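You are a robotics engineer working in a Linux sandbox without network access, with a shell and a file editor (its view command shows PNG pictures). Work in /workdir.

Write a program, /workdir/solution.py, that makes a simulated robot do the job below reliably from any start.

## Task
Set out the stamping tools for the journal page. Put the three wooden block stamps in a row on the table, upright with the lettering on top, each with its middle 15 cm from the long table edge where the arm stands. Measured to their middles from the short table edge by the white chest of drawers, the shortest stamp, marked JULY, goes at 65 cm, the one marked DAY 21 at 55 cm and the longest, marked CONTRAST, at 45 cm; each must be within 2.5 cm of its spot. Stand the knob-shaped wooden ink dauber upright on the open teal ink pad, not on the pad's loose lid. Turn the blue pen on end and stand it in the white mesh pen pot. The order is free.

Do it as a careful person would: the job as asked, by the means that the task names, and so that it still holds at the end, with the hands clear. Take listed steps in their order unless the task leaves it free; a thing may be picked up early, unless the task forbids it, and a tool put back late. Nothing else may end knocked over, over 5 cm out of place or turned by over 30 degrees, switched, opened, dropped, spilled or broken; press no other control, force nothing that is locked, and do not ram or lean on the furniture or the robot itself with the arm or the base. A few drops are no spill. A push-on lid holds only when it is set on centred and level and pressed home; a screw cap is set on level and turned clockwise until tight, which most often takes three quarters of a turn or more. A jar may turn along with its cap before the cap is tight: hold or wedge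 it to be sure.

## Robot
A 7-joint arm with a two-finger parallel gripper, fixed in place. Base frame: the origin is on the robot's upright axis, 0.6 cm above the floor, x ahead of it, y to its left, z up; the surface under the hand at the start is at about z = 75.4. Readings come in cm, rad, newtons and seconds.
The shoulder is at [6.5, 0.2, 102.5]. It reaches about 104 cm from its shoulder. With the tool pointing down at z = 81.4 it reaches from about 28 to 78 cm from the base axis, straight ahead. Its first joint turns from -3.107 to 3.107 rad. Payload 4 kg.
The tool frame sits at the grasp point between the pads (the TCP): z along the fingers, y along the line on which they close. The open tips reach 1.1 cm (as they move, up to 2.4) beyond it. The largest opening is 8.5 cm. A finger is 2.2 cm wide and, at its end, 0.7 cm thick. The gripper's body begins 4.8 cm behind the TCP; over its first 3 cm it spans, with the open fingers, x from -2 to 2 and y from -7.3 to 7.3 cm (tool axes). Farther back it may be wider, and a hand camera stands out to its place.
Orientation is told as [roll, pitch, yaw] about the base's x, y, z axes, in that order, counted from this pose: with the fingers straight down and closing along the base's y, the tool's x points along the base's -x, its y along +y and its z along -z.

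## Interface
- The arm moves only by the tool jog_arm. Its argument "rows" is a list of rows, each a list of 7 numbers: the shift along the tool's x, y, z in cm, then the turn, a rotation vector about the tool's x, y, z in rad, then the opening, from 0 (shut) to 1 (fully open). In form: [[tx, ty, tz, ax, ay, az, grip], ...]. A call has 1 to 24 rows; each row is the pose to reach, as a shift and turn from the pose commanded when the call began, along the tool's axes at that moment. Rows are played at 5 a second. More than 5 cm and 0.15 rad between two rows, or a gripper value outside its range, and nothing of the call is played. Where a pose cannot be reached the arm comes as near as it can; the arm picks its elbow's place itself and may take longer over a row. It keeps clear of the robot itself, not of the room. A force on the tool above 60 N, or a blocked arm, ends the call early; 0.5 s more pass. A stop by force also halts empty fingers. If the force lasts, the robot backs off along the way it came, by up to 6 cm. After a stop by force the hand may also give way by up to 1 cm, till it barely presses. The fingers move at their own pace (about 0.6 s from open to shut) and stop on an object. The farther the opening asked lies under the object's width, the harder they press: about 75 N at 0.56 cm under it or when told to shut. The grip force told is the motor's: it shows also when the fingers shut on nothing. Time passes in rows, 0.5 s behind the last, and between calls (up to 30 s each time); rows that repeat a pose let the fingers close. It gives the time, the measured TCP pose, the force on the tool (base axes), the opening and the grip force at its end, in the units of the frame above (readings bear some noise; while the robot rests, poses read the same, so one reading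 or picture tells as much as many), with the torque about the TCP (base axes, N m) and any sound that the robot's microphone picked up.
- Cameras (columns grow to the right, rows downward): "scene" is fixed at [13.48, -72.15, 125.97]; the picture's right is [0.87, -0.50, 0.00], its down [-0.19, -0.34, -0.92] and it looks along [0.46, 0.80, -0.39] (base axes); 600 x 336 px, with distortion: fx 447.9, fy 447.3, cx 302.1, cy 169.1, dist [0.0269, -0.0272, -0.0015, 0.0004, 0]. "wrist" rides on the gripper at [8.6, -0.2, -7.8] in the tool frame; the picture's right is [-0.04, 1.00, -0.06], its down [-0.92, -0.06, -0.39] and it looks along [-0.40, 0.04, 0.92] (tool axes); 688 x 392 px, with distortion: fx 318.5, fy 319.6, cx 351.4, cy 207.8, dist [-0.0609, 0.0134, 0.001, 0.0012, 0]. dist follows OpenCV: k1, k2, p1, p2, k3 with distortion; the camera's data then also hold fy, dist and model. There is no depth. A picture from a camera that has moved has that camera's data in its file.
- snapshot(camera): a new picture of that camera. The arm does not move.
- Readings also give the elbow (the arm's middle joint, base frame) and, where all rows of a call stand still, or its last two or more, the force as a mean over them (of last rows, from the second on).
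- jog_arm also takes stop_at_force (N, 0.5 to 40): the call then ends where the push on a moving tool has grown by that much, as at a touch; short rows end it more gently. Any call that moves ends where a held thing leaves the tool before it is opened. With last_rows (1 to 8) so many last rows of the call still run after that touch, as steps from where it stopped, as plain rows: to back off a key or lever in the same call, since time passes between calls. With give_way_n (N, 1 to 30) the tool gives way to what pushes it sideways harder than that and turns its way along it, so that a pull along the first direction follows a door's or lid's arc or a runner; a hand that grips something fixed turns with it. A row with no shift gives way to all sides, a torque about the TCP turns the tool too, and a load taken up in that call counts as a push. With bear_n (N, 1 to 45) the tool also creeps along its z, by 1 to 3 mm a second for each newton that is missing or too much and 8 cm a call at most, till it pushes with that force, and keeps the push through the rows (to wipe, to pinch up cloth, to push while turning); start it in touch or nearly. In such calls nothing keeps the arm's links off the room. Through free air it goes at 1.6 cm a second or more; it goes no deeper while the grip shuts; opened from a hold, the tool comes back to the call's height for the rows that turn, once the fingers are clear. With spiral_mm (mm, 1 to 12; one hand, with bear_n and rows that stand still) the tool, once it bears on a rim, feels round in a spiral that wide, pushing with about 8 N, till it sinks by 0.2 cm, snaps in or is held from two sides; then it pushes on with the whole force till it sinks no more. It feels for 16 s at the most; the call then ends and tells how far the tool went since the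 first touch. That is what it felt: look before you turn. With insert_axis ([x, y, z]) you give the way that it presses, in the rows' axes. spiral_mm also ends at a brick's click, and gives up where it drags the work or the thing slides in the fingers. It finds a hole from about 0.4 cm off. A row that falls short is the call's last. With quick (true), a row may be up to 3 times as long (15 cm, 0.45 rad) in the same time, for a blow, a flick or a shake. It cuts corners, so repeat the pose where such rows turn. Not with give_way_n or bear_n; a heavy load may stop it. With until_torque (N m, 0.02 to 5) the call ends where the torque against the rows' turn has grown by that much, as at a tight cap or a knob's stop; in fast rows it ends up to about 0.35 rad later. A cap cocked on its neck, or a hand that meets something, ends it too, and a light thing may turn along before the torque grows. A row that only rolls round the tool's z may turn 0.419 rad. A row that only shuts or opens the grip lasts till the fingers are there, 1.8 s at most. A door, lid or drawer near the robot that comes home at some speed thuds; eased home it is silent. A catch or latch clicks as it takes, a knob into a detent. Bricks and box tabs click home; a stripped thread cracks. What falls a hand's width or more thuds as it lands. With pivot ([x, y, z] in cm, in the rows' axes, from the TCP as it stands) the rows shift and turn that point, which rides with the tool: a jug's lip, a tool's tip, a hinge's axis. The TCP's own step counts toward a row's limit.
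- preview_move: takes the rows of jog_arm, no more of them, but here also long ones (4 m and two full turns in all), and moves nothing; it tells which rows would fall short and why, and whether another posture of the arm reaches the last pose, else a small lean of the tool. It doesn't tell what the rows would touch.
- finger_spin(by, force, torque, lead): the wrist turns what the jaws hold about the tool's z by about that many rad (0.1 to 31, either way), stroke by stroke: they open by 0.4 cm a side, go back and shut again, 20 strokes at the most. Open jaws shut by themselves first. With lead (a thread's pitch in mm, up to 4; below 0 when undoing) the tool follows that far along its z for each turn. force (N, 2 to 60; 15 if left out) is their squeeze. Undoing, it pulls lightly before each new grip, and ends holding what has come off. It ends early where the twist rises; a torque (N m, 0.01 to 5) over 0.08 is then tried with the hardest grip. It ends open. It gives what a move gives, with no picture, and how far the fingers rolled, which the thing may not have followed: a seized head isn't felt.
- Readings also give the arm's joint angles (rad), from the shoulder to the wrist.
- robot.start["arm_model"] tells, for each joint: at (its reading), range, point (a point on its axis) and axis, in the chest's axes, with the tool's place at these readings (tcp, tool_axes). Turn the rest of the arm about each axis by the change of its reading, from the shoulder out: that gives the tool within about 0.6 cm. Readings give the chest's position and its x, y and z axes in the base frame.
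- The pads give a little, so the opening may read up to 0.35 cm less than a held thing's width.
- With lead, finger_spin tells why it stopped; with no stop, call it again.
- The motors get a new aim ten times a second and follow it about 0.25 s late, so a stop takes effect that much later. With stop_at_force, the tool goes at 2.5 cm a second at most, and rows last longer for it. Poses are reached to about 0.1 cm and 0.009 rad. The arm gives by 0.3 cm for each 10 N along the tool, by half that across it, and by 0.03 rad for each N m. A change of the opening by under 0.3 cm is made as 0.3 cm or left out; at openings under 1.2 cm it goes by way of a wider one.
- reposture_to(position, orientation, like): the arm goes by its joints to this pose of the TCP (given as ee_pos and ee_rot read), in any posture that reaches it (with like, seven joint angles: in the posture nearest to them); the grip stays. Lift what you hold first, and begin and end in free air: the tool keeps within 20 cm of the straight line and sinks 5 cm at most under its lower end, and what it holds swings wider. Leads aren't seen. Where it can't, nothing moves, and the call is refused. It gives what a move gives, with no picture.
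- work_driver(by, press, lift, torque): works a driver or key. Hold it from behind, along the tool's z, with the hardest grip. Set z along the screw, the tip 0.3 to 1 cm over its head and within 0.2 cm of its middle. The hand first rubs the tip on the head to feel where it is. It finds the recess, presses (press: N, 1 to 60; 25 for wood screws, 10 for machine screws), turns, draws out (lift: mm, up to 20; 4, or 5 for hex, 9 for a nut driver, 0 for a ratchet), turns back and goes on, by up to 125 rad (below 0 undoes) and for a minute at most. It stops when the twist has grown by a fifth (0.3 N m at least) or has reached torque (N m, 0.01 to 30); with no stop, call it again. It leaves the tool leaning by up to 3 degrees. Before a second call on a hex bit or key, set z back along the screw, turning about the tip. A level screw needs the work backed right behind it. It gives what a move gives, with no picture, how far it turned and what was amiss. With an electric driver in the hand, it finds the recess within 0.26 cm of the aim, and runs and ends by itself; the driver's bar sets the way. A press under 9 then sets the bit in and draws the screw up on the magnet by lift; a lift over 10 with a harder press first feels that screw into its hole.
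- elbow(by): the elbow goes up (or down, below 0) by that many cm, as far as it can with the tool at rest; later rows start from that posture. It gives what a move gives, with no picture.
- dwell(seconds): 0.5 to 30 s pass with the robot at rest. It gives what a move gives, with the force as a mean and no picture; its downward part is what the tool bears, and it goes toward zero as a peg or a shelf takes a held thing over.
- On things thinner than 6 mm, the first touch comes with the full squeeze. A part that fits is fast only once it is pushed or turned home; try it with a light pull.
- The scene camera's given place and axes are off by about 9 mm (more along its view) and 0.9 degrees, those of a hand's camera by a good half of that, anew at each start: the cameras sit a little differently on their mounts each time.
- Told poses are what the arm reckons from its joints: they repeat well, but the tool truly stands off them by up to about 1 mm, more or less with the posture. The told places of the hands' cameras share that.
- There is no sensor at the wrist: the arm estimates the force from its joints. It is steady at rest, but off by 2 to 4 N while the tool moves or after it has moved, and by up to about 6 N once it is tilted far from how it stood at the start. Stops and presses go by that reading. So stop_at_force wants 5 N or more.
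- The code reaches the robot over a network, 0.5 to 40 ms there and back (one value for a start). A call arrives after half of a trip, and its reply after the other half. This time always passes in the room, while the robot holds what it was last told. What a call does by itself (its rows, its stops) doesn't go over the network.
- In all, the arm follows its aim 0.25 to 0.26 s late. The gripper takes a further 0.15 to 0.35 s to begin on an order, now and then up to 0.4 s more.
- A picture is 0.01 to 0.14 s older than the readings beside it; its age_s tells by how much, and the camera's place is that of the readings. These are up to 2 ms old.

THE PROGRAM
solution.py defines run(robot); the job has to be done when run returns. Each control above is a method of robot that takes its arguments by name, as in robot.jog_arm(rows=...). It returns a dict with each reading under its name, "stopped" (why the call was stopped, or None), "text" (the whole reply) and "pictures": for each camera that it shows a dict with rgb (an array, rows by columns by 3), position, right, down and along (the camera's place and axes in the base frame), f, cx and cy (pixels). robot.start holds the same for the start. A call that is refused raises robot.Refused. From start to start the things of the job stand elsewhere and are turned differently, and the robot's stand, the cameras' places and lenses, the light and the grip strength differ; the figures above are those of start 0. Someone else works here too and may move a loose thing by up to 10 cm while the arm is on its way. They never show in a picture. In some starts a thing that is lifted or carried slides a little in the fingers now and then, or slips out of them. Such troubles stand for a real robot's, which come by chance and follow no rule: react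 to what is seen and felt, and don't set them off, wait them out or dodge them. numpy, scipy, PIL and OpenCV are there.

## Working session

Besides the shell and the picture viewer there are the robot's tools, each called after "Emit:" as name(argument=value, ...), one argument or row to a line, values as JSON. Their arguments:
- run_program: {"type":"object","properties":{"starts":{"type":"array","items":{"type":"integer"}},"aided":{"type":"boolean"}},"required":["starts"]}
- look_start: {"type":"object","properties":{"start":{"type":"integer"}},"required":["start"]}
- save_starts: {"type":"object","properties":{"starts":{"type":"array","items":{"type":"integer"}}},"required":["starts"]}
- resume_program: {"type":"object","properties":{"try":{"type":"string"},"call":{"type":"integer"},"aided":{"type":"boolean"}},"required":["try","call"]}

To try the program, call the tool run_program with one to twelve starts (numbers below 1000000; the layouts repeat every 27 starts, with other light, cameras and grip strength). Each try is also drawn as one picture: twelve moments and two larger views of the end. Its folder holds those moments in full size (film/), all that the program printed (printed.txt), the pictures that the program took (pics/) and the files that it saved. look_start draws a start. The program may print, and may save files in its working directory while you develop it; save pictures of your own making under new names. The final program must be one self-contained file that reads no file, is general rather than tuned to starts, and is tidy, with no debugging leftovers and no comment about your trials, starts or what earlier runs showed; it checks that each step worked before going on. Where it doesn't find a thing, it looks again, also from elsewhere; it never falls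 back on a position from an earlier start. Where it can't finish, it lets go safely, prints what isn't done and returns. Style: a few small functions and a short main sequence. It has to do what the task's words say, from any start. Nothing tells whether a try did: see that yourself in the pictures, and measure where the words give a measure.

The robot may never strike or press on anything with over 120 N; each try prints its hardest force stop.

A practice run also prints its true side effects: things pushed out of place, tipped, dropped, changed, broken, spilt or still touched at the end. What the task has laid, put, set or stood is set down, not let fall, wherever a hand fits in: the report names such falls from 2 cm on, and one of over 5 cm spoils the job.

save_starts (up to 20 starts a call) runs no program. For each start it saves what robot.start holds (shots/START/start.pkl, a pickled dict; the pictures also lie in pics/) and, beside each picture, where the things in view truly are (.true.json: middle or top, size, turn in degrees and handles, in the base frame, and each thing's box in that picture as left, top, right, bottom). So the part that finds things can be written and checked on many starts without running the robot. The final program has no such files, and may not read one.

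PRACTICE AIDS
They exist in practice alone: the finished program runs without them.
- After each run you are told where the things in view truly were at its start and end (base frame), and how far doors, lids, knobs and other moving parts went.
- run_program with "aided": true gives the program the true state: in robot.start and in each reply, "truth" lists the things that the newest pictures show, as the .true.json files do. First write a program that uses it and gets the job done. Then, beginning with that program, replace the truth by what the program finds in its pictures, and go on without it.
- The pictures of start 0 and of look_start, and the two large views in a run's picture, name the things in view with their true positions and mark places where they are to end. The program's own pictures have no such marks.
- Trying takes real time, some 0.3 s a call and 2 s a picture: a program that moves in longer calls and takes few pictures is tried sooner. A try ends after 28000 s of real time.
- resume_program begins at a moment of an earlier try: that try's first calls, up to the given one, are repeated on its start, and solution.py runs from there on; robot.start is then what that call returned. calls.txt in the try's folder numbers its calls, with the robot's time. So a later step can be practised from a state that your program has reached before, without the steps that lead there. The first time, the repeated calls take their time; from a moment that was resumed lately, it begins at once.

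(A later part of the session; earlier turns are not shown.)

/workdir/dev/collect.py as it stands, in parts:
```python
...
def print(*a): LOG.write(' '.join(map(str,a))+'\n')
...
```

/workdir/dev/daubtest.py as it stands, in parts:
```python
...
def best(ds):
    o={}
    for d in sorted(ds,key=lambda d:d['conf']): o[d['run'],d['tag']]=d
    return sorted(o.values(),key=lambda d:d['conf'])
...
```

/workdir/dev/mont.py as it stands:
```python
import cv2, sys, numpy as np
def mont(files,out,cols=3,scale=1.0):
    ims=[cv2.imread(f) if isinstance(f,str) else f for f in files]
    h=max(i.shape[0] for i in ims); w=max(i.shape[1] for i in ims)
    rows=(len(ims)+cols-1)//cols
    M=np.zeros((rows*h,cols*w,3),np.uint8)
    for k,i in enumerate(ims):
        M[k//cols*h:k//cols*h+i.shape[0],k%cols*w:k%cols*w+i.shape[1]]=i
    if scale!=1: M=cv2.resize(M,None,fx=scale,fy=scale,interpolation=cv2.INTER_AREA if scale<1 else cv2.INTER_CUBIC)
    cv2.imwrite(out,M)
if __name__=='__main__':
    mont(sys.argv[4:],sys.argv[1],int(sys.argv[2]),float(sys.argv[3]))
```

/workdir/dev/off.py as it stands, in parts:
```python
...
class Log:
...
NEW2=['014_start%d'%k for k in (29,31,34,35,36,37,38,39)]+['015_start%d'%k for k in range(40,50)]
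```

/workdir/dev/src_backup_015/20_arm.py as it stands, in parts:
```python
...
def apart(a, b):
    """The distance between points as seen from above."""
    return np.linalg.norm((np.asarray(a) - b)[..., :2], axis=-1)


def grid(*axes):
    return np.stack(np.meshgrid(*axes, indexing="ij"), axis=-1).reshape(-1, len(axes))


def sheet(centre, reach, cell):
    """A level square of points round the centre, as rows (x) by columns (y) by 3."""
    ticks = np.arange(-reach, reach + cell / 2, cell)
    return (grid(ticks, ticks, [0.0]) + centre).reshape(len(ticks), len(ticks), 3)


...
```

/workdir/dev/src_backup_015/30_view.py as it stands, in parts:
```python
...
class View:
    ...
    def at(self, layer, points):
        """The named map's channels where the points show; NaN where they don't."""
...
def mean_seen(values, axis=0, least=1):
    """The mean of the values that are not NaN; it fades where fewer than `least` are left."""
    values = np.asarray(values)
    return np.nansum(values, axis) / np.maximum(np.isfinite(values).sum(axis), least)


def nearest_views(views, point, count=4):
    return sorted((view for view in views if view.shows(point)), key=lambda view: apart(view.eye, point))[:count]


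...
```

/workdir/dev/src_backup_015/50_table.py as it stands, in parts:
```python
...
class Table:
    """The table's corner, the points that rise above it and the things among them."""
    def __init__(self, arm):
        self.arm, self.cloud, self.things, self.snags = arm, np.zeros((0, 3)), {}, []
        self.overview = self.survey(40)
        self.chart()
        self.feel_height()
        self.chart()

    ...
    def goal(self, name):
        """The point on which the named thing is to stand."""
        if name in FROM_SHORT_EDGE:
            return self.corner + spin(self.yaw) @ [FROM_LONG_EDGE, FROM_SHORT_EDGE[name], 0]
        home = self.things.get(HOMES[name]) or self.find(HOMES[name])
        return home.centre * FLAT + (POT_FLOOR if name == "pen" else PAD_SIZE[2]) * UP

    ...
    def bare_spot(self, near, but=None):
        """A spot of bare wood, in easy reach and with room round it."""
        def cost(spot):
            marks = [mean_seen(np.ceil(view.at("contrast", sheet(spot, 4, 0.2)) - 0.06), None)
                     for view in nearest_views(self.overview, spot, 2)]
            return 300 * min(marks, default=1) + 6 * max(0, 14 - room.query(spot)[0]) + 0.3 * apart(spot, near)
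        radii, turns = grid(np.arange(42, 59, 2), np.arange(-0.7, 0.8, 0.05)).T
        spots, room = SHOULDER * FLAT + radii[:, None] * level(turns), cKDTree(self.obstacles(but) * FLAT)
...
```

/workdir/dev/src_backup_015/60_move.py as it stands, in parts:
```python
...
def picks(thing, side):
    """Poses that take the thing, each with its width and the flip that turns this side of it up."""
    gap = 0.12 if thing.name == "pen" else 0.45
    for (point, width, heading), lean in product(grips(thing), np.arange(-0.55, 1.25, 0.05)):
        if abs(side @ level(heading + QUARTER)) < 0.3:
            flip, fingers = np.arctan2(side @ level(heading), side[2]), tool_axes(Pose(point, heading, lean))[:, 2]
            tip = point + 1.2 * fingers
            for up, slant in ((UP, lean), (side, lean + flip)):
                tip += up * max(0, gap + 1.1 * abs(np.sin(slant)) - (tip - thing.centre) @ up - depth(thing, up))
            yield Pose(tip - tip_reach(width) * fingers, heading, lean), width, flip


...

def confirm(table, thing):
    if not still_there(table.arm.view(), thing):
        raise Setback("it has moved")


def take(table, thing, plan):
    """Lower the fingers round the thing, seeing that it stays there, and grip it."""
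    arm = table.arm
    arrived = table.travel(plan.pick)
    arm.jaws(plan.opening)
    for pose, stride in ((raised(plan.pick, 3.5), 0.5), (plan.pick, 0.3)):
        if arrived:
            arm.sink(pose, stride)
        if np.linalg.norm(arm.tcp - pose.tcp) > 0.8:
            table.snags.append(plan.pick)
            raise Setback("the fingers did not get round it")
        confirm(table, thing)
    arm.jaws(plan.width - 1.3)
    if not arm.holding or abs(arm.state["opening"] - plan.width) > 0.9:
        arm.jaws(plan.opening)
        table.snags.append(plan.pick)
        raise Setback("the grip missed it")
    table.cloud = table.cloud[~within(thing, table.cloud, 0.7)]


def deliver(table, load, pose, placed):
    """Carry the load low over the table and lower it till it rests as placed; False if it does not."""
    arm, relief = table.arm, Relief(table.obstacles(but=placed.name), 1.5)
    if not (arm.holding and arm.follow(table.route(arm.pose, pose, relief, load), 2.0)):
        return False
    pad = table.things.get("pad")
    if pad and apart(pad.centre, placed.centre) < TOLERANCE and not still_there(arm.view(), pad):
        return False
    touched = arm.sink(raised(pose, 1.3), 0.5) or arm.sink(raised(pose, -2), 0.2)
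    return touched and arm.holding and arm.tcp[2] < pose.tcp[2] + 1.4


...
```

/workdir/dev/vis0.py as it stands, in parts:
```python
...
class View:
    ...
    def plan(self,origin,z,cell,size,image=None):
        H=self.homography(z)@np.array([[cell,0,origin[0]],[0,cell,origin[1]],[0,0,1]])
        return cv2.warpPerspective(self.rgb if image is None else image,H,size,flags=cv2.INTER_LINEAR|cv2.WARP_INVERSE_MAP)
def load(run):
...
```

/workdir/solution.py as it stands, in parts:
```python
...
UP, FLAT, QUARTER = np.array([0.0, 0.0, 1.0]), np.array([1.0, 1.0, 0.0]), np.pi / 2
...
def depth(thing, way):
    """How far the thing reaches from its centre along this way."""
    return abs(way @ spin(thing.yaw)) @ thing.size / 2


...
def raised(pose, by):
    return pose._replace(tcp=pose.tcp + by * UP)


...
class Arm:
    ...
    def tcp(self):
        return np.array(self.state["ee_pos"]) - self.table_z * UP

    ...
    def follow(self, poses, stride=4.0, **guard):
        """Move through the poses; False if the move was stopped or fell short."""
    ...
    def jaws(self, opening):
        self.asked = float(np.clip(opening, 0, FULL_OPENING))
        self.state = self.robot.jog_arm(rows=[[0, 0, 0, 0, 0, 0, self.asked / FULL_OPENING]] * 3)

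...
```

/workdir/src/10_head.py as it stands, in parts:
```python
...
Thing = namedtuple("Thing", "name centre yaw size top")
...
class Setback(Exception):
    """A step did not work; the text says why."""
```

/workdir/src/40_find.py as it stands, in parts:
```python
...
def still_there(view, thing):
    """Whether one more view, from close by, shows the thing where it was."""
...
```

View /tmp/a.png

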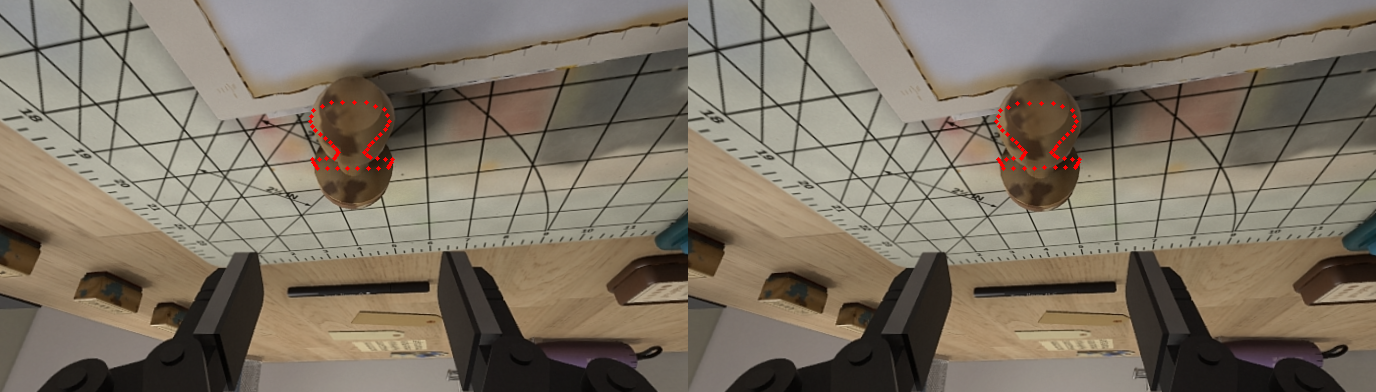

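```bash
cd /workdir && python - <<'E'
p='src/60_move.py'; s=open(p).read()
s=s.replace('''def confirm(table, thing):
    if not still_there(table.arm.view(), thing):
        raise Setback("it has moved")
''','''def unmoved(table, thing):
    """Whether a last view shows the thing where it was; a doubt that a closer look has dispelled stays so."""
    if still_there(table.arm.view(), thing) or any(apart(thing.centre, spot) < 0.5 for spot in table.doubts):
        return True
    table.doubts.append(thing.centre)
    return False
''')
s=s.replace('''        confirm(table, thing)
''','''        if not unmoved(table, thing):
            raise Setback("it seems to have moved")
''')
s=s.replace("and not still_there(arm.view(), pad):","and not unmoved(table, pad):")
open(p,'w').write(s)
p='src/50_table.py'; s=open(p).read()
s=s.replace('''        self.arm, self.cloud, self.things, self.snags = arm, np.zeros((0, 3)), {}, []
''','''        self.arm, self.cloud, self.things = arm, np.zeros((0, 3)), {}
        self.snags, self.doubts = [], []  # Poses that did not work; spots that a thing seemed to have left.
''')
s=s.replace('''        def cost(spot):
            marks = [mean_seen(np.ceil(view.at("contrast", sheet(spot, 4, 0.2)) - 0.06), None)
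                     for view in nearest_views(self.overview, spot, 2)]
''','''        def cost(spot):
            squares = np.array([sheet(spot, 4, 0.2), sheet(spot, 7, 0.35)])
            marks = [mean_seen(np.ceil(view.at("contrast", squares) - 0.06), None)
                     for view in nearest_views(self.overview, spot, 2)]
''').replace("return 300 * min(marks","return 500 * min(marks")
open(p,'w').write(s)
E
cd dev; export OMP_NUM_THREADS=1 OPENCV_FOR_THREADS_NUM=1; cat > tbare.py <<'E'
from off import *
ims=[]
for run in NEW2[:8]+NEW2[-4:]:
    L=Log(run); d=pickle.load(open(f'/workdir/runs/{run}/log.pkl','rb'))['plans']
    T=Table.__new__(Table); T.overview=[L.view(i) for i in range(31)]
    pts=grid(np.arange(75,15,-0.25),np.arange(50,-50,-0.25),[0.]).reshape(240,400,3); im=np.zeros((240,400,3)); best=np.full((240,400),1e9)
    for v in T.overview:
        c=v.at('bgr',pts); w=np.where(np.isfinite(c[...,0]),apart(pts,v.eye),1e9); m=w<best; im[m]=c[m]; best[m]=w[m]
    im=np.uint8(im)
    for p,col in ((d[0],(0,0,255)),(d[-1],(0,200,0))):
        T.cloud=p['cloud']; T.things={n:Thing(*x) for n,x in p['things'].items()}; T.corner=p['corner']; T.yaw=p['yaw']
        s=T.bare_spot(T.goal('DAY 21') if p is d[0] else np.array([60.,10,0]))
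        cv2.circle(im,(int((50-s[1])*4),int((75-s[0])*4)),10 if p is d[0] else 14,col,2)
    ims.append(im)
mont(ims,'/tmp/a.png',4)
E
python tbare.py
```

```text
(no output)
```

View /tmp/a.png

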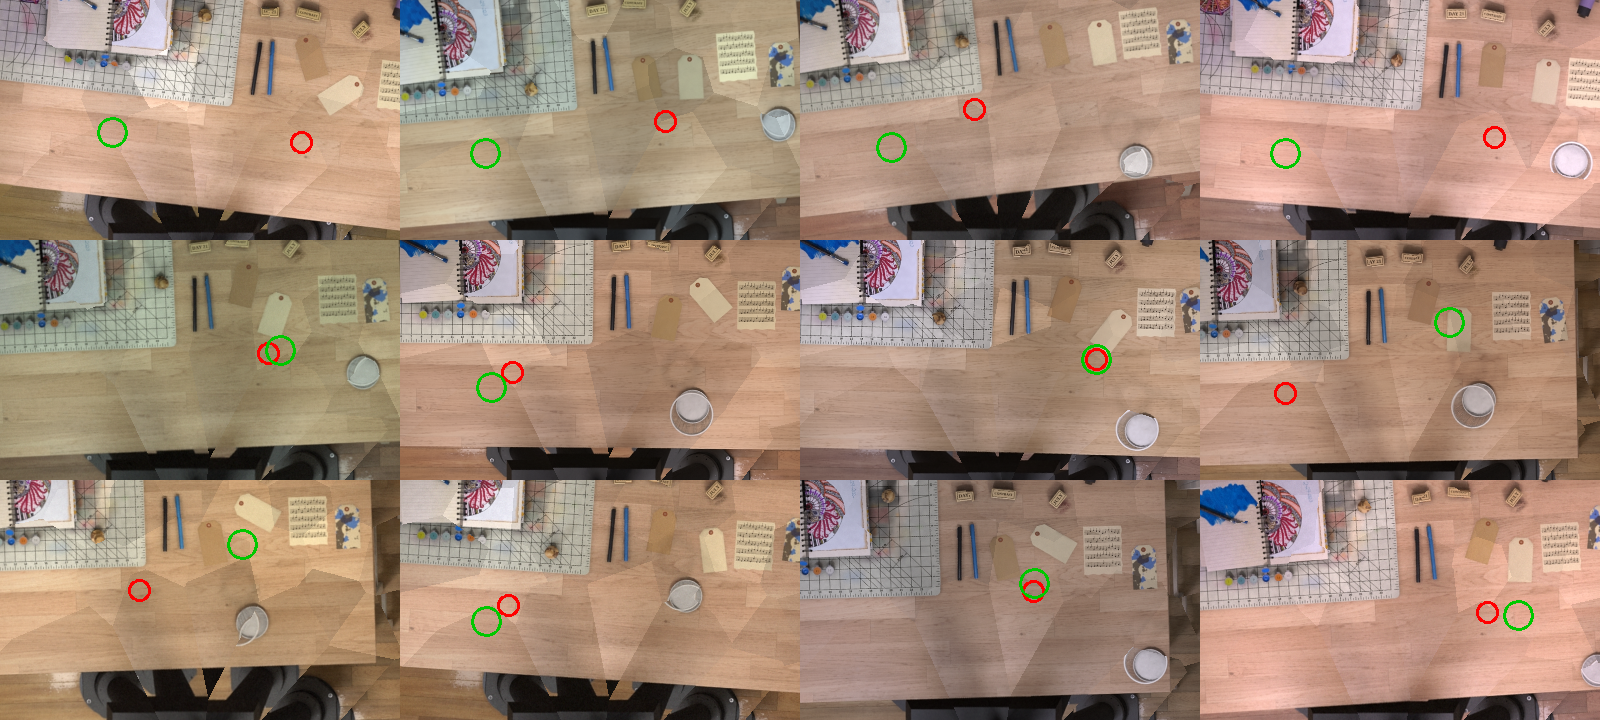

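```bash
cd /workdir && cat src/*.py dev/wrap.py > solution.py; python -c "import solution"; rm -f notes.txt
```

```text
(no output)
```

Emit:
resume_program(
  try="009_start22",
  call=249,
  aided=true,
)

```text
start 22: the program ran to its end; ended at 1379 s after 631 calls; force stops 0; side effects: strip bright tipped; ink teal was pushed out of place; journal was pushed out of place; right page was pushed out of place; picture: runs/019_start22/film.png
truly, at the start (base frame, cm): rubber stamp middle [70.6, -28.3, 76.3], turned -36.0 degrees; rubber stamp middle [70.6, -5.2, 76.3], turned -81.0 degrees; rubber stamp middle [71.7, -14.7, 76.3], turned -93.0 degrees; ink dauber middle [68.4, 9.1, 78.7], turned 105.0 degrees; teal ink pad middle [82.0, 4.8, 76.1], turned 179.0 degrees; fineliner pen middle [56.5, -8.0, 75.5], turned 97.0 degrees; pen pot middle [27.4, -49.3, 80.0], turned -37.0 degrees; fineliner pen middle [55.8, -4.4, 75.5], turned 92.0 degrees; chipboard tag middle [60.0, -20.6, 75.1], turned -108.0 degrees; pen cap middle [61.8, -7.3, 75.5], turned 97.0 degrees; pen cap middle [61.2, -4.2, 75.5], turned 92.0 degrees; chipboard tag middle [55.1, -30.1, 75.1], turned -92.0 degrees
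truly, at the end (base frame, cm): rubber stamp middle [34.2, 7.4, 76.3], turned -87.0 degrees; rubber stamp middle [34.9, -2.7, 76.3], turned -87.0 degrees; rubber stamp middle [35.6, -12.7, 76.3], turned -87.0 degrees; ink dauber middle [84.4, 0.0, 80.0], turned -40.0 degrees; teal ink pad middle [84.4, 0.2, 76.0], turned -144.0 degrees; fineliner pen middle [27.4, -49.1, 81.7], turned -52.0 degrees; pen pot middle [27.4, -49.3, 80.0], turned -37.0 degrees; chipboard tag middle [55.1, -30.1, 75.1], turned -92.0 degrees; chipboard tag middle [59.9, -20.9, 75.1], turned -106.0 degrees; pen cap middle [57.1, -15.6, 75.5], turned -139.0 degrees; pen cap middle [27.5, -49.2, 87.1], turned -52.0 degrees; fineliner pen middle [53.6, -11.5, 75.6], turned -139.0 degrees; sheet music scrap middle [58.3, -40.1, 75.1], its own corners [[52.0, -35.7, 75.1], [52.5, -45.2, 75.1], [64.6, -44.3, 75.1], [64.0, -35.0, 75.1]], 100% lying open; doodle page middle [65.2, -4.6, 78.8], its own corners [[52.8, -2.3, 77.4], [60.9, -11.7, 77.4], [77.3, -8.5, 77.4], [72.8, 5.8, 77.4]], 89% lying open; junk journal middle [65.6, -4.3, 76.6], turned -70.0 degrees; blotted tag middle [63.1, -50.2, 75.1], turned -95.0 degrees
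truly, parts that move: white paint lid turns from 0 (shut) to 150 (open) degrees: -0 at the start, -0 to -0 on the way, -0 at the end; orange paint lid turns from 0 (shut) to 150 (open) degrees: -0 at the start, -0 to -0 on the way, -0 at the end; blue paint lid turns from 0 (shut) to 150 (open) degrees: 125 at the start, 124.7 to 125 on the way, 124.7 at the end; mint paint lid turns from 0 (shut) to 150 (open) degrees: -0 at the start, -0 to -0 on the way, -0 at the end; teal paint lid turns from 0 (shut) to 150 (open) degrees: -0 at the start, -0 to -0 on the way, -0 at the end; yellow paint lid turns from 0 (shut) to 150 (open) degrees: -0 at the start, -0 to -0 on the way, -0 at the end; heat tool switch turns from -12 (shut) to 12 (open) degrees: -12 at the start, -12 to -12 on the way, -12 at the end; pale blue paint lid turns from 0 (shut) to 150 (open) degrees: -0 at the start, -0 to -0 on the way, -0 at the end
dauber: it seems to have moved; looking again
All is set out.
```

```bash
cd /workdir; n=$(grep -n "PLAN_MOVE.*<dauber" runs/019_start22/notes.txt | sed -n 2p | cut -d: -f1); sed -n "$((n-12)),$((n+42))p" runs/019_start22/notes.txt | cut -c1-200 | tail -45
```

```text
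LOOK v104:109 cpu11 [ [81.88  4.88  0.71] pad] -> <pad c[81.86  4.89  0.7 ] y1.55 h1.6 top[0. 0. 1.]> 
BARE_SPOT v109:109 cpu1 [ [59.39 17.03  2.81]] -> [ 52.05 -19.47   0.  ] 
PLAN_MOVE v109:109 cpu2  -> [([59.64 19.21  4.65] h1.46 l-0.30) ([ 51.81 -18.61   6.29] h-1.30 l0.89) 2.35 5.35 <dauber c[ 52.05 -19.47   3.57] y-1.30 h7.1 top[-0.  0.  1.]>] 
    #396 jog t997.8 p[59.59, 19.2, 86.1] f[0.5, 0.0, 0.6] o6.19 ff0.1 j[0.4, 0.9, -0.1, 1.1, 0.4, 1.3, 0.8] 
    #397 jog t999.3 p[59.6, 19.18, 86.11] f[0.5, 0.3, 0.6] o5.4 ff0.1 j[0.4, 0.9, -0.1, 1.1, 0.4, 1.4, 0.8] 
    #398 jog t1001.0 p[59.61, 19.18, 83.2] f[-0.6, -2.3, 0.8] o5.4 ff0.1 j[0.4, 0.9, -0.1, 1.1, 0.3, 1.3, 0.8] 
STILL_THERE v110:110 cpu0  -> True fit 0.28
    #401 jog t1005.0 p[59.69, 19.21, 79.71] f[-1.0, -1.6, 3.8] o5.4 ff0.3 j[0.4, 1.0, -0.1, 1.1, 0.3, 1.2, 0.8] 
STILL_THERE v111:111 cpu0  -> False fit 0.19
    #404 jog t1007.8 p[59.72, 19.41, 80.04] f[0.6, 0.3, 7.9] o2.38 ff29.9 j[0.4, 1.0, -0.1, 1.1, 0.3, 1.2, 0.8] 
        TRUE ink dauber 3.2 59.8 17.8 78.0 154.0 70
    #405 jog t1013.4 p[59.73, 1.34, 87.38] f[2.5, -0.2, -0.2] o2.3 ff29.1 j[0.0, 0.6, 0.0, 1.7, -0.1, 0.7, 0.3] 
        TRUE ink dauber 3.2 58.9 0.5 85.8 88.0 70
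        TRUE teal ink pad 7.9 83.6 1.2 76.0 -156.0 3
        TRUE fineliner pen 1.0 55.8 -5.1 75.6 84.0 90
    #406 jog t1017.9 p[51.85, -18.52, 84.31] f[1.9, 1.1, 3.3] o2.3 ff28.4 j[0.9, 1.2, 1.3, 2.1, -0.8, 0.3, -0.7] 
        TRUE ink dauber 3.2 51.5 -18.9 82.4 -34.0 32
        TRUE teal ink pad 7.9 84.4 0.2 76.0 -144.0 2
        TRUE fineliner pen 1.0 53.6 -11.5 75.6 -139.0 90
    #407 jog t1019.2 p[51.79, -18.55, 82.57] f[0.6, 0.9, 3.8] o2.3 ff28.5 j[0.9, 1.2, 1.2, 2.1, -0.8, 0.3, -0.7] 
        TRUE ink dauber 3.2 51.4 -19.0 80.7 -34.0 33
    #408 jog t1022.5 p[51.82, -18.66, 80.57] f[2.1, 1.4, 4.9] o2.3 ff28.3 j[0.8, 1.3, 1.2, 2.1, -0.8, 0.3, -0.7] ['stopped in row 14: the force on the tool changed by as much as was asked; the command
        TRUE ink dauber 3.2 51.4 -19.0 78.7 -34.0 33
    #409 jog t1023.6 p[51.8, -18.65, 80.57] f[2.3, 1.3, 4.9] o2.3 ff28.1 j[0.8, 1.3, 1.2, 2.1, -0.8, 0.3, -0.7] ['stopped in row 3: the force on the tool changed by as much as was asked; the commanded
DELIVER v111:111 cpu0  -> True 
    #410 jog t1025.1 p[51.8, -18.65, 80.57] f[2.5, 1.3, 4.6] o5.33 ff0.0 j[0.8, 1.3, 1.2, 2.1, -0.8, 0.3, -0.7] 
        TRUE ink dauber 3.2 55.2 -21.3 76.5 -151.0 93
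MOVE v109:111 cpu0  -> None 
    #411 jog t1027.7 p[51.68, -18.79, 101.99] f[1.7, 3.4, 3.8] o5.33 ff0.2 j[1.0, 1.0, 1.7, 1.9, -0.5, 0.7, -0.6] 
    #412 rep t1032.8 p[50.4, -18.31, 103.01] f[-0.4, -0.9, 1.4] o5.33 ff0.0 j[-0.4, 0.3, 0.0, 1.6, 0.0, 1.1, 0.0] 
    #413 jog t1035.2 p[42.65, -20.6, 95.03] f[0.3, 1.1, 2.3] o5.33 ff0.0 j[-0.6, 0.2, 0.0, 2.1, -0.1, 0.5, 0.3] 
    #416 jog t1037.9 p[48.65, -25.4, 94.93] f[-0.8, 1.1, 1.7] o5.33 ff0.2 j[-0.6, 0.3, 0.0, 1.9, -0.1, 0.5, 0.3] 
    #419 jog t1041.6 p[54.24, -14.71, 94.95] f[2.7, 1.2, 0.8] o5.33 ff0.0 j[-0.2, 0.3, 0.1, 1.9, 0.0, 0.6, -0.1] 
    #422 jog t1044.3 p[48.17, -9.92, 94.93] f[0.8, 0.3, 1.1] o5.33 ff0.1 j[-0.0, 0.2, 0.2, 2.1, 0.1, 0.5, -0.3] 
    #425 jog t1047.0 p[48.16, -17.59, 94.89] f[0.9, 1.7, 0.0] o5.33 ff0.0 j[-0.3, 0.2, 0.1, 2.0, -0.1, 0.5, 0.1] 
LOOK v111:116 cpu15 [ [ 52.05 -19.47   3.57] dauber] -> <dauber c[ 55.03 -21.31   1.95] y5.52 h2.7 top[ 0.71 -0.68  0.15]> 
    #428 jog t1062.5 p[73.81, -0.33, 92.07] f[0.5, 0.5, 0.4] o5.33 ff0.1 j[-0.0, 0.7, -0.0, 1.3, -0.0, 0.7, 0.1] 
    #431 jog t1065.2 p[81.47, -1.91, 92.07] f[2.0, 0.7, 0.2] o5.33 ff0.0 j[-0.1, 0.9, -0.0, 0.9, -0.0, 0.9, 0.1] 
    #434 jog t1068.2 p[81.69, 10.16, 92.3] f[2.8, 2.2, 0.6] o5.33 ff0.0 j[0.2, 0.9, 0.0, 0.8, 0.0, 1.0, -0.1] 
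    #437 jog t1070.9 p[74.07, 11.63, 92.11] f[1.0, 0.8, 0.2] o5.33 ff0.0 j[0.2, 0.7, 0.0, 1.2, 0.0, 0.8, -0.1] 
    #440 jog t1073.6 p[77.54, 4.85, 92.07] f[1.7, 0.4, 1.8] o5.33 ff0.1 j[0.1, 0.8, 0.0, 1.1, 0.0, 0.8, -0.0] 
LOOK v116:121 cpu12 [ [81.86  4.89  0.7 ] pad] -> <pad c[84.27  0.24  0.58] y0.63 h1.6 top[0. 0. 1.]> 
    #443 jog t1084.0 p[75.95, -4.58, 92.07] f[3.7, 0.1, 1.6] o5.33 ff0.0 j[-0.1, 0.8, -0.0, 1.2, -0.0, 0.8, 0.1] 
    #446 jog t1086.7 p[83.45, -6.57, 91.91] f[1.6, -0.5, 0.9] o5.33 ff0.0 j[-0.1, 1.0, -0.0, 0.7, -0.0, 1.0, 0.1] 
    #449 jog t1089.6 p[84.45, 5.56, 92.0] f[1.5, 1.5, 0.9] o5.33 ff0.1 j[0.1, 1.0, 0.0, 0.7, -0.0, 1.0, -0.1] 
```

View /workdir/runs/019_start22/film.png

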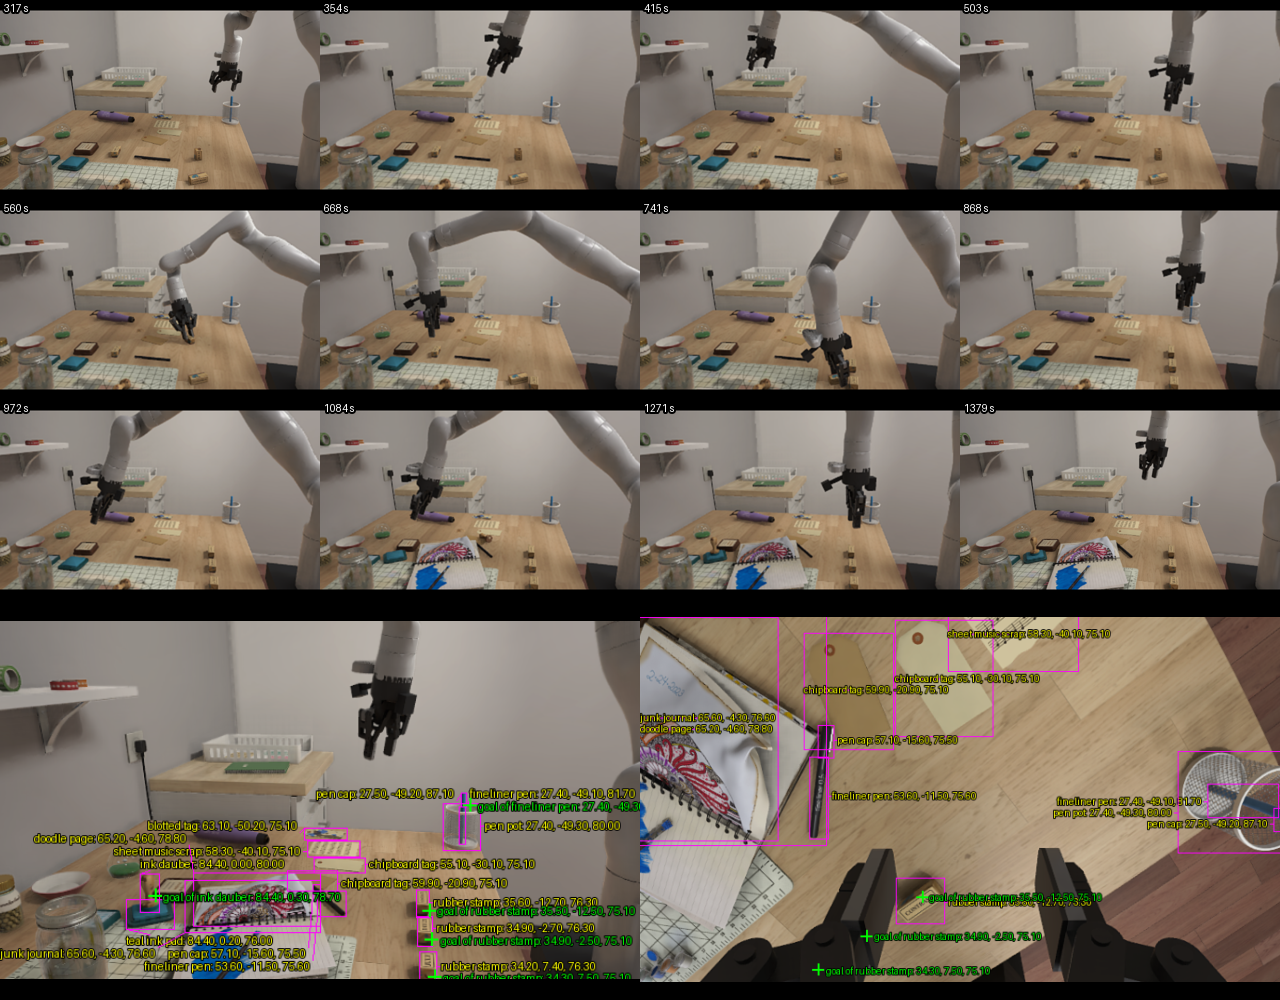

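```bash
cd /workdir; python - <<'E'
import re,glob,numpy as np,collections
out=collections.defaultdict(list)
for f in sorted(glob.glob('runs/01[0-9]_*/notes.txt')):
    name=None; hist=[]
    for l in open(f):
        m=re.match(r'PLAN_MOVE.*<(\w+)',l)
        if m: name=m[1]; hist=[]
        m=re.match(r'\s+#\d+ jog t\S+ p\[(.*?)\] f\[(.*?)\] o(\S+) ff(\S+)',l)
        if m and name:
            z=float(m[1].split(',')[2]); fz=float(m[2].split(',')[2]); hist.append((z,fz))
            if float(m[4])>10:
                out[name if name in('pen','dauber') else 'stamp'].append((round(fz-hist[-2][1],1),round(fz-hist[-3][1],1),round(z-hist[-2][0],2),fz,f[5:16])); name=None
for k,v in out.items():
    print(k,len(v),'median',np.median([x[:4] for x in v],0))
    for x in sorted(v,key=lambda x:-x[1])[:7]: print('   ',x)
E
```

```text
stamp 126 median [0.2  0.2  0.04 1.  ]
    (8.4, 7.6, 0.48, 11.2, '018_start22')
    (2.1, 4.4, 0.08, 4.5, '018_start22')
    (0.6, 2.8, 0.01, 1.8, '016_start16')
    (0.3, 2.5, 0.11, 1.5, '010_start24')
    (0.7, 2.3, 0.08, 0.9, '014_start37')
    (0.3, 2.0, 0.03, 2.4, '013_start28')
    (0.6, 2.0, 0.08, 3.2, '013_start32')
dauber 48 median [0.2  0.25 0.04 0.6 ]
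    (4.1, 7.1, 0.33, 7.9, '019_start22')
    (0.3, 1.7, 0.04, 0.7, '015_start40')
    (0.3, 1.6, 0.01, 1.3, '014_start30')
    (-0.3, 1.5, 0.05, 1.0, '014_start35')
    (0.7, 1.5, 0.01, 1.3, '015_start46')
    (0.1, 1.3, 0.0, 0.8, '013_start33')
    (0.6, 1.2, 0.04, 1.5, '013_start27')
pen 33 median [0.3  0.2  0.04 1.2 ]
    (1.7, 2.2, 0.05, 0.6, '013_start33')
    (2.6, 1.9, 0.04, 2.1, '013_start33')
    (1.8, 1.7, 0.05, 3.3, '013_start30')
    (1.4, 1.6, 0.08, 2.2, '013_start30')
    (1.0, 1.4, 0.04, 2.5, '014_start33')
    (2.1, 1.3, 0.09, 3.0, '015_start40')
    (2.5, 1.2, 0.06, 3.1, '014_start31')
```

```bash
cd /workdir && python - <<'E'
p='src/60_move.py'; s=open(p).read()
s=s.replace('''            for up, slant in ((UP, lean), (side, lean + flip)):
                tip += up * max(0, gap + 1.1 * abs(np.sin(slant)) - (tip - thing.centre) @ up - depth(thing, up))
''','''            for up, slant, middle in ((UP, lean, point), (side, lean + flip, thing.centre)):
                tip += up * max(0, gap + 1.1 * abs(np.sin(slant)) - (tip - middle) @ up - depth(thing, up))
''')
s=s.replace('''def take(table, thing, plan):''','''def grip(arm, plan):
    """Shut the fingers, anew and higher up if their tips bear on something; False if they miss the thing."""
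    for higher in (0.4, 0.8, 1.2):
        before = arm.tcp[2]
        arm.jaws(plan.width - 1.3)
        if arm.tcp[2] < before + 0.2:
            return arm.holding and abs(arm.state["opening"] - plan.width) < 0.9
        arm.jaws(plan.opening)
        arm.follow([raised(plan.pick, higher)])
    return False


def take(table, thing, plan):''')
s=s.replace('''    arm.jaws(plan.width - 1.3)
    if not arm.holding or abs(arm.state["opening"] - plan.width) > 0.9:
''','''    if not grip(arm, plan):
''')
open(p,'w').write(s)
E
cat src/*.py dev/wrap.py > solution.py; python -c "import solution"; rm -f notes.txt; awk 'length>120{print FILENAME": "FNR": "length}' src/*.py
```

```text
src/40_find.py: 215: 121
```

Emit:
resume_program(
  try="009_start22",
  call=249,
  aided=true,
)

```text
start 22: the program ran to its end; ended at 1344 s after 624 calls; force stops 0; side effects: none; picture: runs/020_start22/film.png
truly, at the start (base frame, cm): rubber stamp middle [70.6, -28.3, 76.3], turned -36.0 degrees; rubber stamp middle [70.6, -5.2, 76.3], turned -81.0 degrees; rubber stamp middle [71.7, -14.7, 76.3], turned -93.0 degrees; ink dauber middle [68.4, 9.1, 78.7], turned 105.0 degrees; teal ink pad middle [82.0, 4.8, 76.1], turned 179.0 degrees; fineliner pen middle [56.5, -8.0, 75.5], turned 97.0 degrees; pen pot middle [27.4, -49.3, 80.0], turned -37.0 degrees; fineliner pen middle [55.8, -4.4, 75.5], turned 92.0 degrees; chipboard tag middle [60.0, -20.6, 75.1], turned -108.0 degrees; pen cap middle [61.8, -7.3, 75.5], turned 97.0 degrees; pen cap middle [61.2, -4.2, 75.5], turned 92.0 degrees; chipboard tag middle [55.1, -30.1, 75.1], turned -92.0 degrees
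truly, at the end (base frame, cm): rubber stamp middle [34.0, 7.5, 76.3], turned -87.0 degrees; rubber stamp middle [34.7, -2.5, 76.3], turned -87.0 degrees; rubber stamp middle [35.3, -12.5, 76.3], turned -87.0 degrees; ink dauber middle [82.0, 4.8, 80.1], turned -18.0 degrees; teal ink pad middle [82.1, 4.8, 76.1], turned 179.0 degrees; fineliner pen middle [27.4, -49.1, 81.7], turned -52.0 degrees; pen pot middle [27.4, -49.3, 80.0], turned -37.0 degrees; chipboard tag middle [55.1, -30.1, 75.1], turned -92.0 degrees; chipboard tag middle [60.0, -20.6, 75.1], turned -108.0 degrees; pen cap middle [27.5, -49.2, 87.1], turned -52.0 degrees; sheet music scrap middle [58.3, -40.1, 75.1], its own corners [[52.0, -35.7, 75.1], [52.5, -45.2, 75.1], [64.6, -44.3, 75.1], [64.0, -35.0, 75.1]], 100% lying open; fineliner pen middle [55.8, -4.4, 75.5], turned 91.0 degrees; pen cap middle [61.2, -4.2, 75.5], turned 91.0 degrees; blotted tag middle [63.1, -50.2, 75.1], turned -95.0 degrees
truly, parts that move: white paint lid turns from 0 (shut) to 150 (open) degrees: -0 at the start, -0 to -0 on the way, -0 at the end; orange paint lid turns from 0 (shut) to 150 (open) degrees: -0 at the start, -0 to -0 on the way, -0 at the end; blue paint lid turns from 0 (shut) to 150 (open) degrees: 125 at the start, 125 to 125 on the way, 125 at the end; mint paint lid turns from 0 (shut) to 150 (open) degrees: -0 at the start, -0 to -0 on the way, -0 at the end; teal paint lid turns from 0 (shut) to 150 (open) degrees: -0 at the start, -0 to -0 on the way, -0 at the end; yellow paint lid turns from 0 (shut) to 150 (open) degrees: -0 at the start, -0 to -0 on the way, -0 at the end; heat tool switch turns from -12 (shut) to 12 (open) degrees: -12 at the start, -12 to -12 on the way, -12 at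 the end; pale blue paint lid turns from 0 (shut) to 150 (open) degrees: -0 at the start, -0 to -0 on the way, -0 at the end
dauber: it seems to have moved; looking again
dauber: it was lost on the way; looking again
All is set out.
```

```bash
cd /workdir; n=$(grep -n "PLAN_MOVE.*<dauber" runs/020_start22/notes.txt | sed -n 2p | cut -d: -f1); sed -n "$n,\$p" runs/020_start22/notes.txt | grep -E "ff[1-9][0-9]|stopped|TRUE ink|PLAN|dauber\]" | cut -c1-200 | head -22; sed -n 215p src/40_find.py
```

```text
PLAN_MOVE v109:109 cpu2  -> [([59.27 15.91  3.77] h1.45 l-0.50) ([ 53.29 -13.54   2.91] h-1.20 l0.69) 3.20 6.20 <dauber c[ 53.77 -14.78   3.57] y-1.20 h7.1 top[-0.  0.  1.]>] 
    #402 jog t996.8 p[59.23, 15.91, 78.85] f[2.1, -0.4, 1.9] o3.17 ff30.3 j[0.5, 1.1, -0.0, 1.1, 0.4, 1.3, 0.8] 
        TRUE ink dauber 3.2 59.4 16.8 77.9 141.0 71
    #403 jog t1000.2 p[58.78, 2.33, 81.14] f[0.3, -2.2, 1.3] o1.87 ff0.1 j[0.0, 0.8, 0.0, 1.5, -0.0, 0.8, 0.3] ['stopped in row 16: the held thing left the tool; the commanded pose is now the measured
        TRUE ink dauber 3.2 63.4 7.6 76.8 129.0 95
LOOK v111:116 cpu12 [ [60.15  2.78  1.  ] dauber] -> <dauber c[63.39  7.69  1.79] y0.55 h2.7 top[ 0.85  0.52 -0.09]> 
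LOOK v116:121 cpu12 [ [63.39  7.69  1.79] dauber] -> <dauber c[63.32  7.65  1.75] y0.55 h2.7 top[ 0.85  0.52 -0.09]> 
PLAN_MOVE v126:126 cpu2  -> [([65.17  8.77  3.16] h0.55 l-0.15) ([ 53.19 -13.29   5.44] h-1.20 l1.51) 2.35 5.35 <dauber c[ 53.77 -14.78   3.41] y-1.20 h6.8 top[-0.  0.  1.]>] 
    #459 jog t1087.1 p[65.21, 8.75, 78.27] f[1.4, -2.1, 1.7] o2.38 ff30.0 j[0.2, 1.0, 0.0, 1.0, 0.0, 1.2, 0.4] 
    #460 jog t1093.2 p[56.86, -8.89, 84.12] f[2.0, 2.7, 2.0] o2.38 ff29.2 j[0.7, 0.9, 0.5, 2.3, -1.0, -0.8, -0.2] 
        TRUE ink dauber 3.2 57.4 -9.5 81.6 -13.0 18
    #461 jog t1095.2 p[53.19, -13.33, 83.49] f[4.8, 3.5, 5.0] o2.38 ff30.0 j[0.8, 1.3, 0.5, 1.9, -1.9, -1.0, 0.1] 
        TRUE ink dauber 3.2 53.8 -15.0 81.4 -39.0 5
    #462 jog t1096.6 p[53.21, -13.26, 81.8] f[4.2, 3.2, 5.0] o2.38 ff29.7 j[0.8, 1.3, 0.5, 1.9, -1.9, -1.0, 0.1] 
        TRUE ink dauber 3.2 53.8 -14.9 79.7 -39.0 5
    #463 jog t1099.0 p[53.25, -13.32, 80.74] f[3.8, 2.6, 4.8] o2.38 ff29.5 j[0.8, 1.4, 0.5, 1.9, -1.9, -1.0, 0.0] ['stopped in row 9: the force on the tool changed by as much as was asked; the command
        TRUE ink dauber 3.2 53.8 -15.0 78.7 -39.0 5
    #464 jog t1100.2 p[53.25, -13.35, 80.76] f[2.7, 3.2, 5.1] o2.38 ff30.2 j[0.8, 1.4, 0.5, 1.9, -1.9, -1.0, 0.0] ['stopped in row 3: the force on the tool changed by as much as was asked; the command
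        TRUE ink dauber 3.2 53.9 -15.0 78.7 -39.0 5
        TRUE ink dauber 3.2 53.8 -15.3 78.4 -39.0 0
LOOK v128:133 cpu8 [ [ 53.77 -14.78   3.41] dauber] -> <dauber c[ 53.75 -15.2    3.45] y0.08 h6.6 top[0. 0. 1.]> 
PLAN_MOVE v138:138 cpu2  -> [([ 53.33 -15.06   6.51] h-0.31 l0.40) ([81.43  4.83  8.01] h0.06 l0.40) 2.35 5.35 <dauber c[81.87  4.86  4.95] y0.45 h6.6 top[0. 0. 1.]>] 
        if confidence > 1 and all(thing.name != other.name and apart(thing.centre, other.centre) > 2 for other in found):
```

```bash
cd /workdir && python - <<'E'
p='src/40_find.py'; s=open(p).read()
s=s.replace('''        if confidence > 1 and all(thing.name != other.name and apart(thing.centre, other.centre) > 2 for other in found):
''','''        new = all(thing.name != other.name and apart(thing.centre, other.centre) > 2 for other in found)
        if new and confidence > 1:
''')
open(p,'w').write(s)
E
cat src/*.py > solution.py; python - <<'E'
import ast,re
s=open('/workdir/solution.py').read(); t=ast.parse(s)
names=set()
for n in ast.walk(t):
    if isinstance(n,(ast.FunctionDef,ast.ClassDef)): names.add(n.name)
    if isinstance(n,(ast.Import,ast.ImportFrom)): names|={a.asname or a.name for a in n.names}
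    if isinstance(n,ast.Name) and isinstance(n.ctx,ast.Store): names.add(n.id)
    if isinstance(n,ast.Attribute) and isinstance(n.ctx,ast.Store): names.add(n.attr)
print('unused',[n for n in names if len(re.findall(r'\b'+n+r'\b',s))<2])
print('longest',sorted(((n.end_lineno-n.lineno+1,n.name) for n in ast.walk(t) if isinstance(n,ast.FunctionDef)))[-5:])
print(len(s.splitlines()),max(map(len,s.splitlines())))
E
grep -nE "open\(|truth|pickle|imwrite|print\(|#" solution.py; python -c "import solution"
```

```text
unused []
longest [(17, 'find_lying_pen'), (17, 'fit_mount'), (18, 'plans'), (18, 'take'), (27, 'raised_edges')]
1137 118
22:# The job.
29:# The robot.
30:ROUGH_TABLE_Z = 76.0  # Only until the table top has been felt.
35:GIVE = 0.03  # cm for each newton along the tool.
36:SURVEY_ARCS = ((30, -1.1, 0.8), (48, 0.75, -1.25), (65, -1.2, 0.65), (80, 0.55, -0.55))  # Radius, from, to.
39:# The things.
40:EDGE_ROUNDING = 0.35  # The table's flat top ends so much short of its edge.
41:TALL = 10.3  # No thing of the job stands higher to begin with.
44:                           (5.3, 1.15), (6.1, 0.95), (6.55, 0.45)])  # Height and radius.
46:DAUBER_SLOPES = (-0.09, -0.35, 0.15, 0.38)  # When it lies flat, or with an end propped up.
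49:PAD_SIZE = np.array([5.9, 5.9, 1.65])  # The felt alone.
51:# heading: the way that the hand's camera side faces; lean: of the fingers, from down to the heading.
53:# size: along the yaw, across it and in height, as the thing lies; top: the way its own top points.
62:# ---------------------------------------------------------------- geometry
159:# ---------------------------------------------------------------- the arm
268:# ---------------------------------------------------------------- pictures and depth
455:# ---------------------------------------------------------------- finding things
584:    word = word[:, ndimage.maximum_filter1d(word.max(0), 12) > 0]  # Close up the gaps.
598:    photo -= cv2.GaussianBlur(cv2.dilate(photo, np.ones((11, 11))), (0, 0), 3)  # Even out glare.
773:# ---------------------------------------------------------------- the table as the arm knows it
800:        self.snags, self.doubts = [], []  # Poses that did not work; spots that a thing seemed to have left.
926:# ---------------------------------------------------------------- planning a move
1011:# ---------------------------------------------------------------- moving a thing
1089:# ---------------------------------------------------------------- the job
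1108:            print(f"{name}: {setback}; looking again")
1134:            print(f"Stopped: {trouble}")
1137:    print("\n".join(f"Not done: {name}, as {why}" for name, why in undone.items()) or "All is set out.")
```

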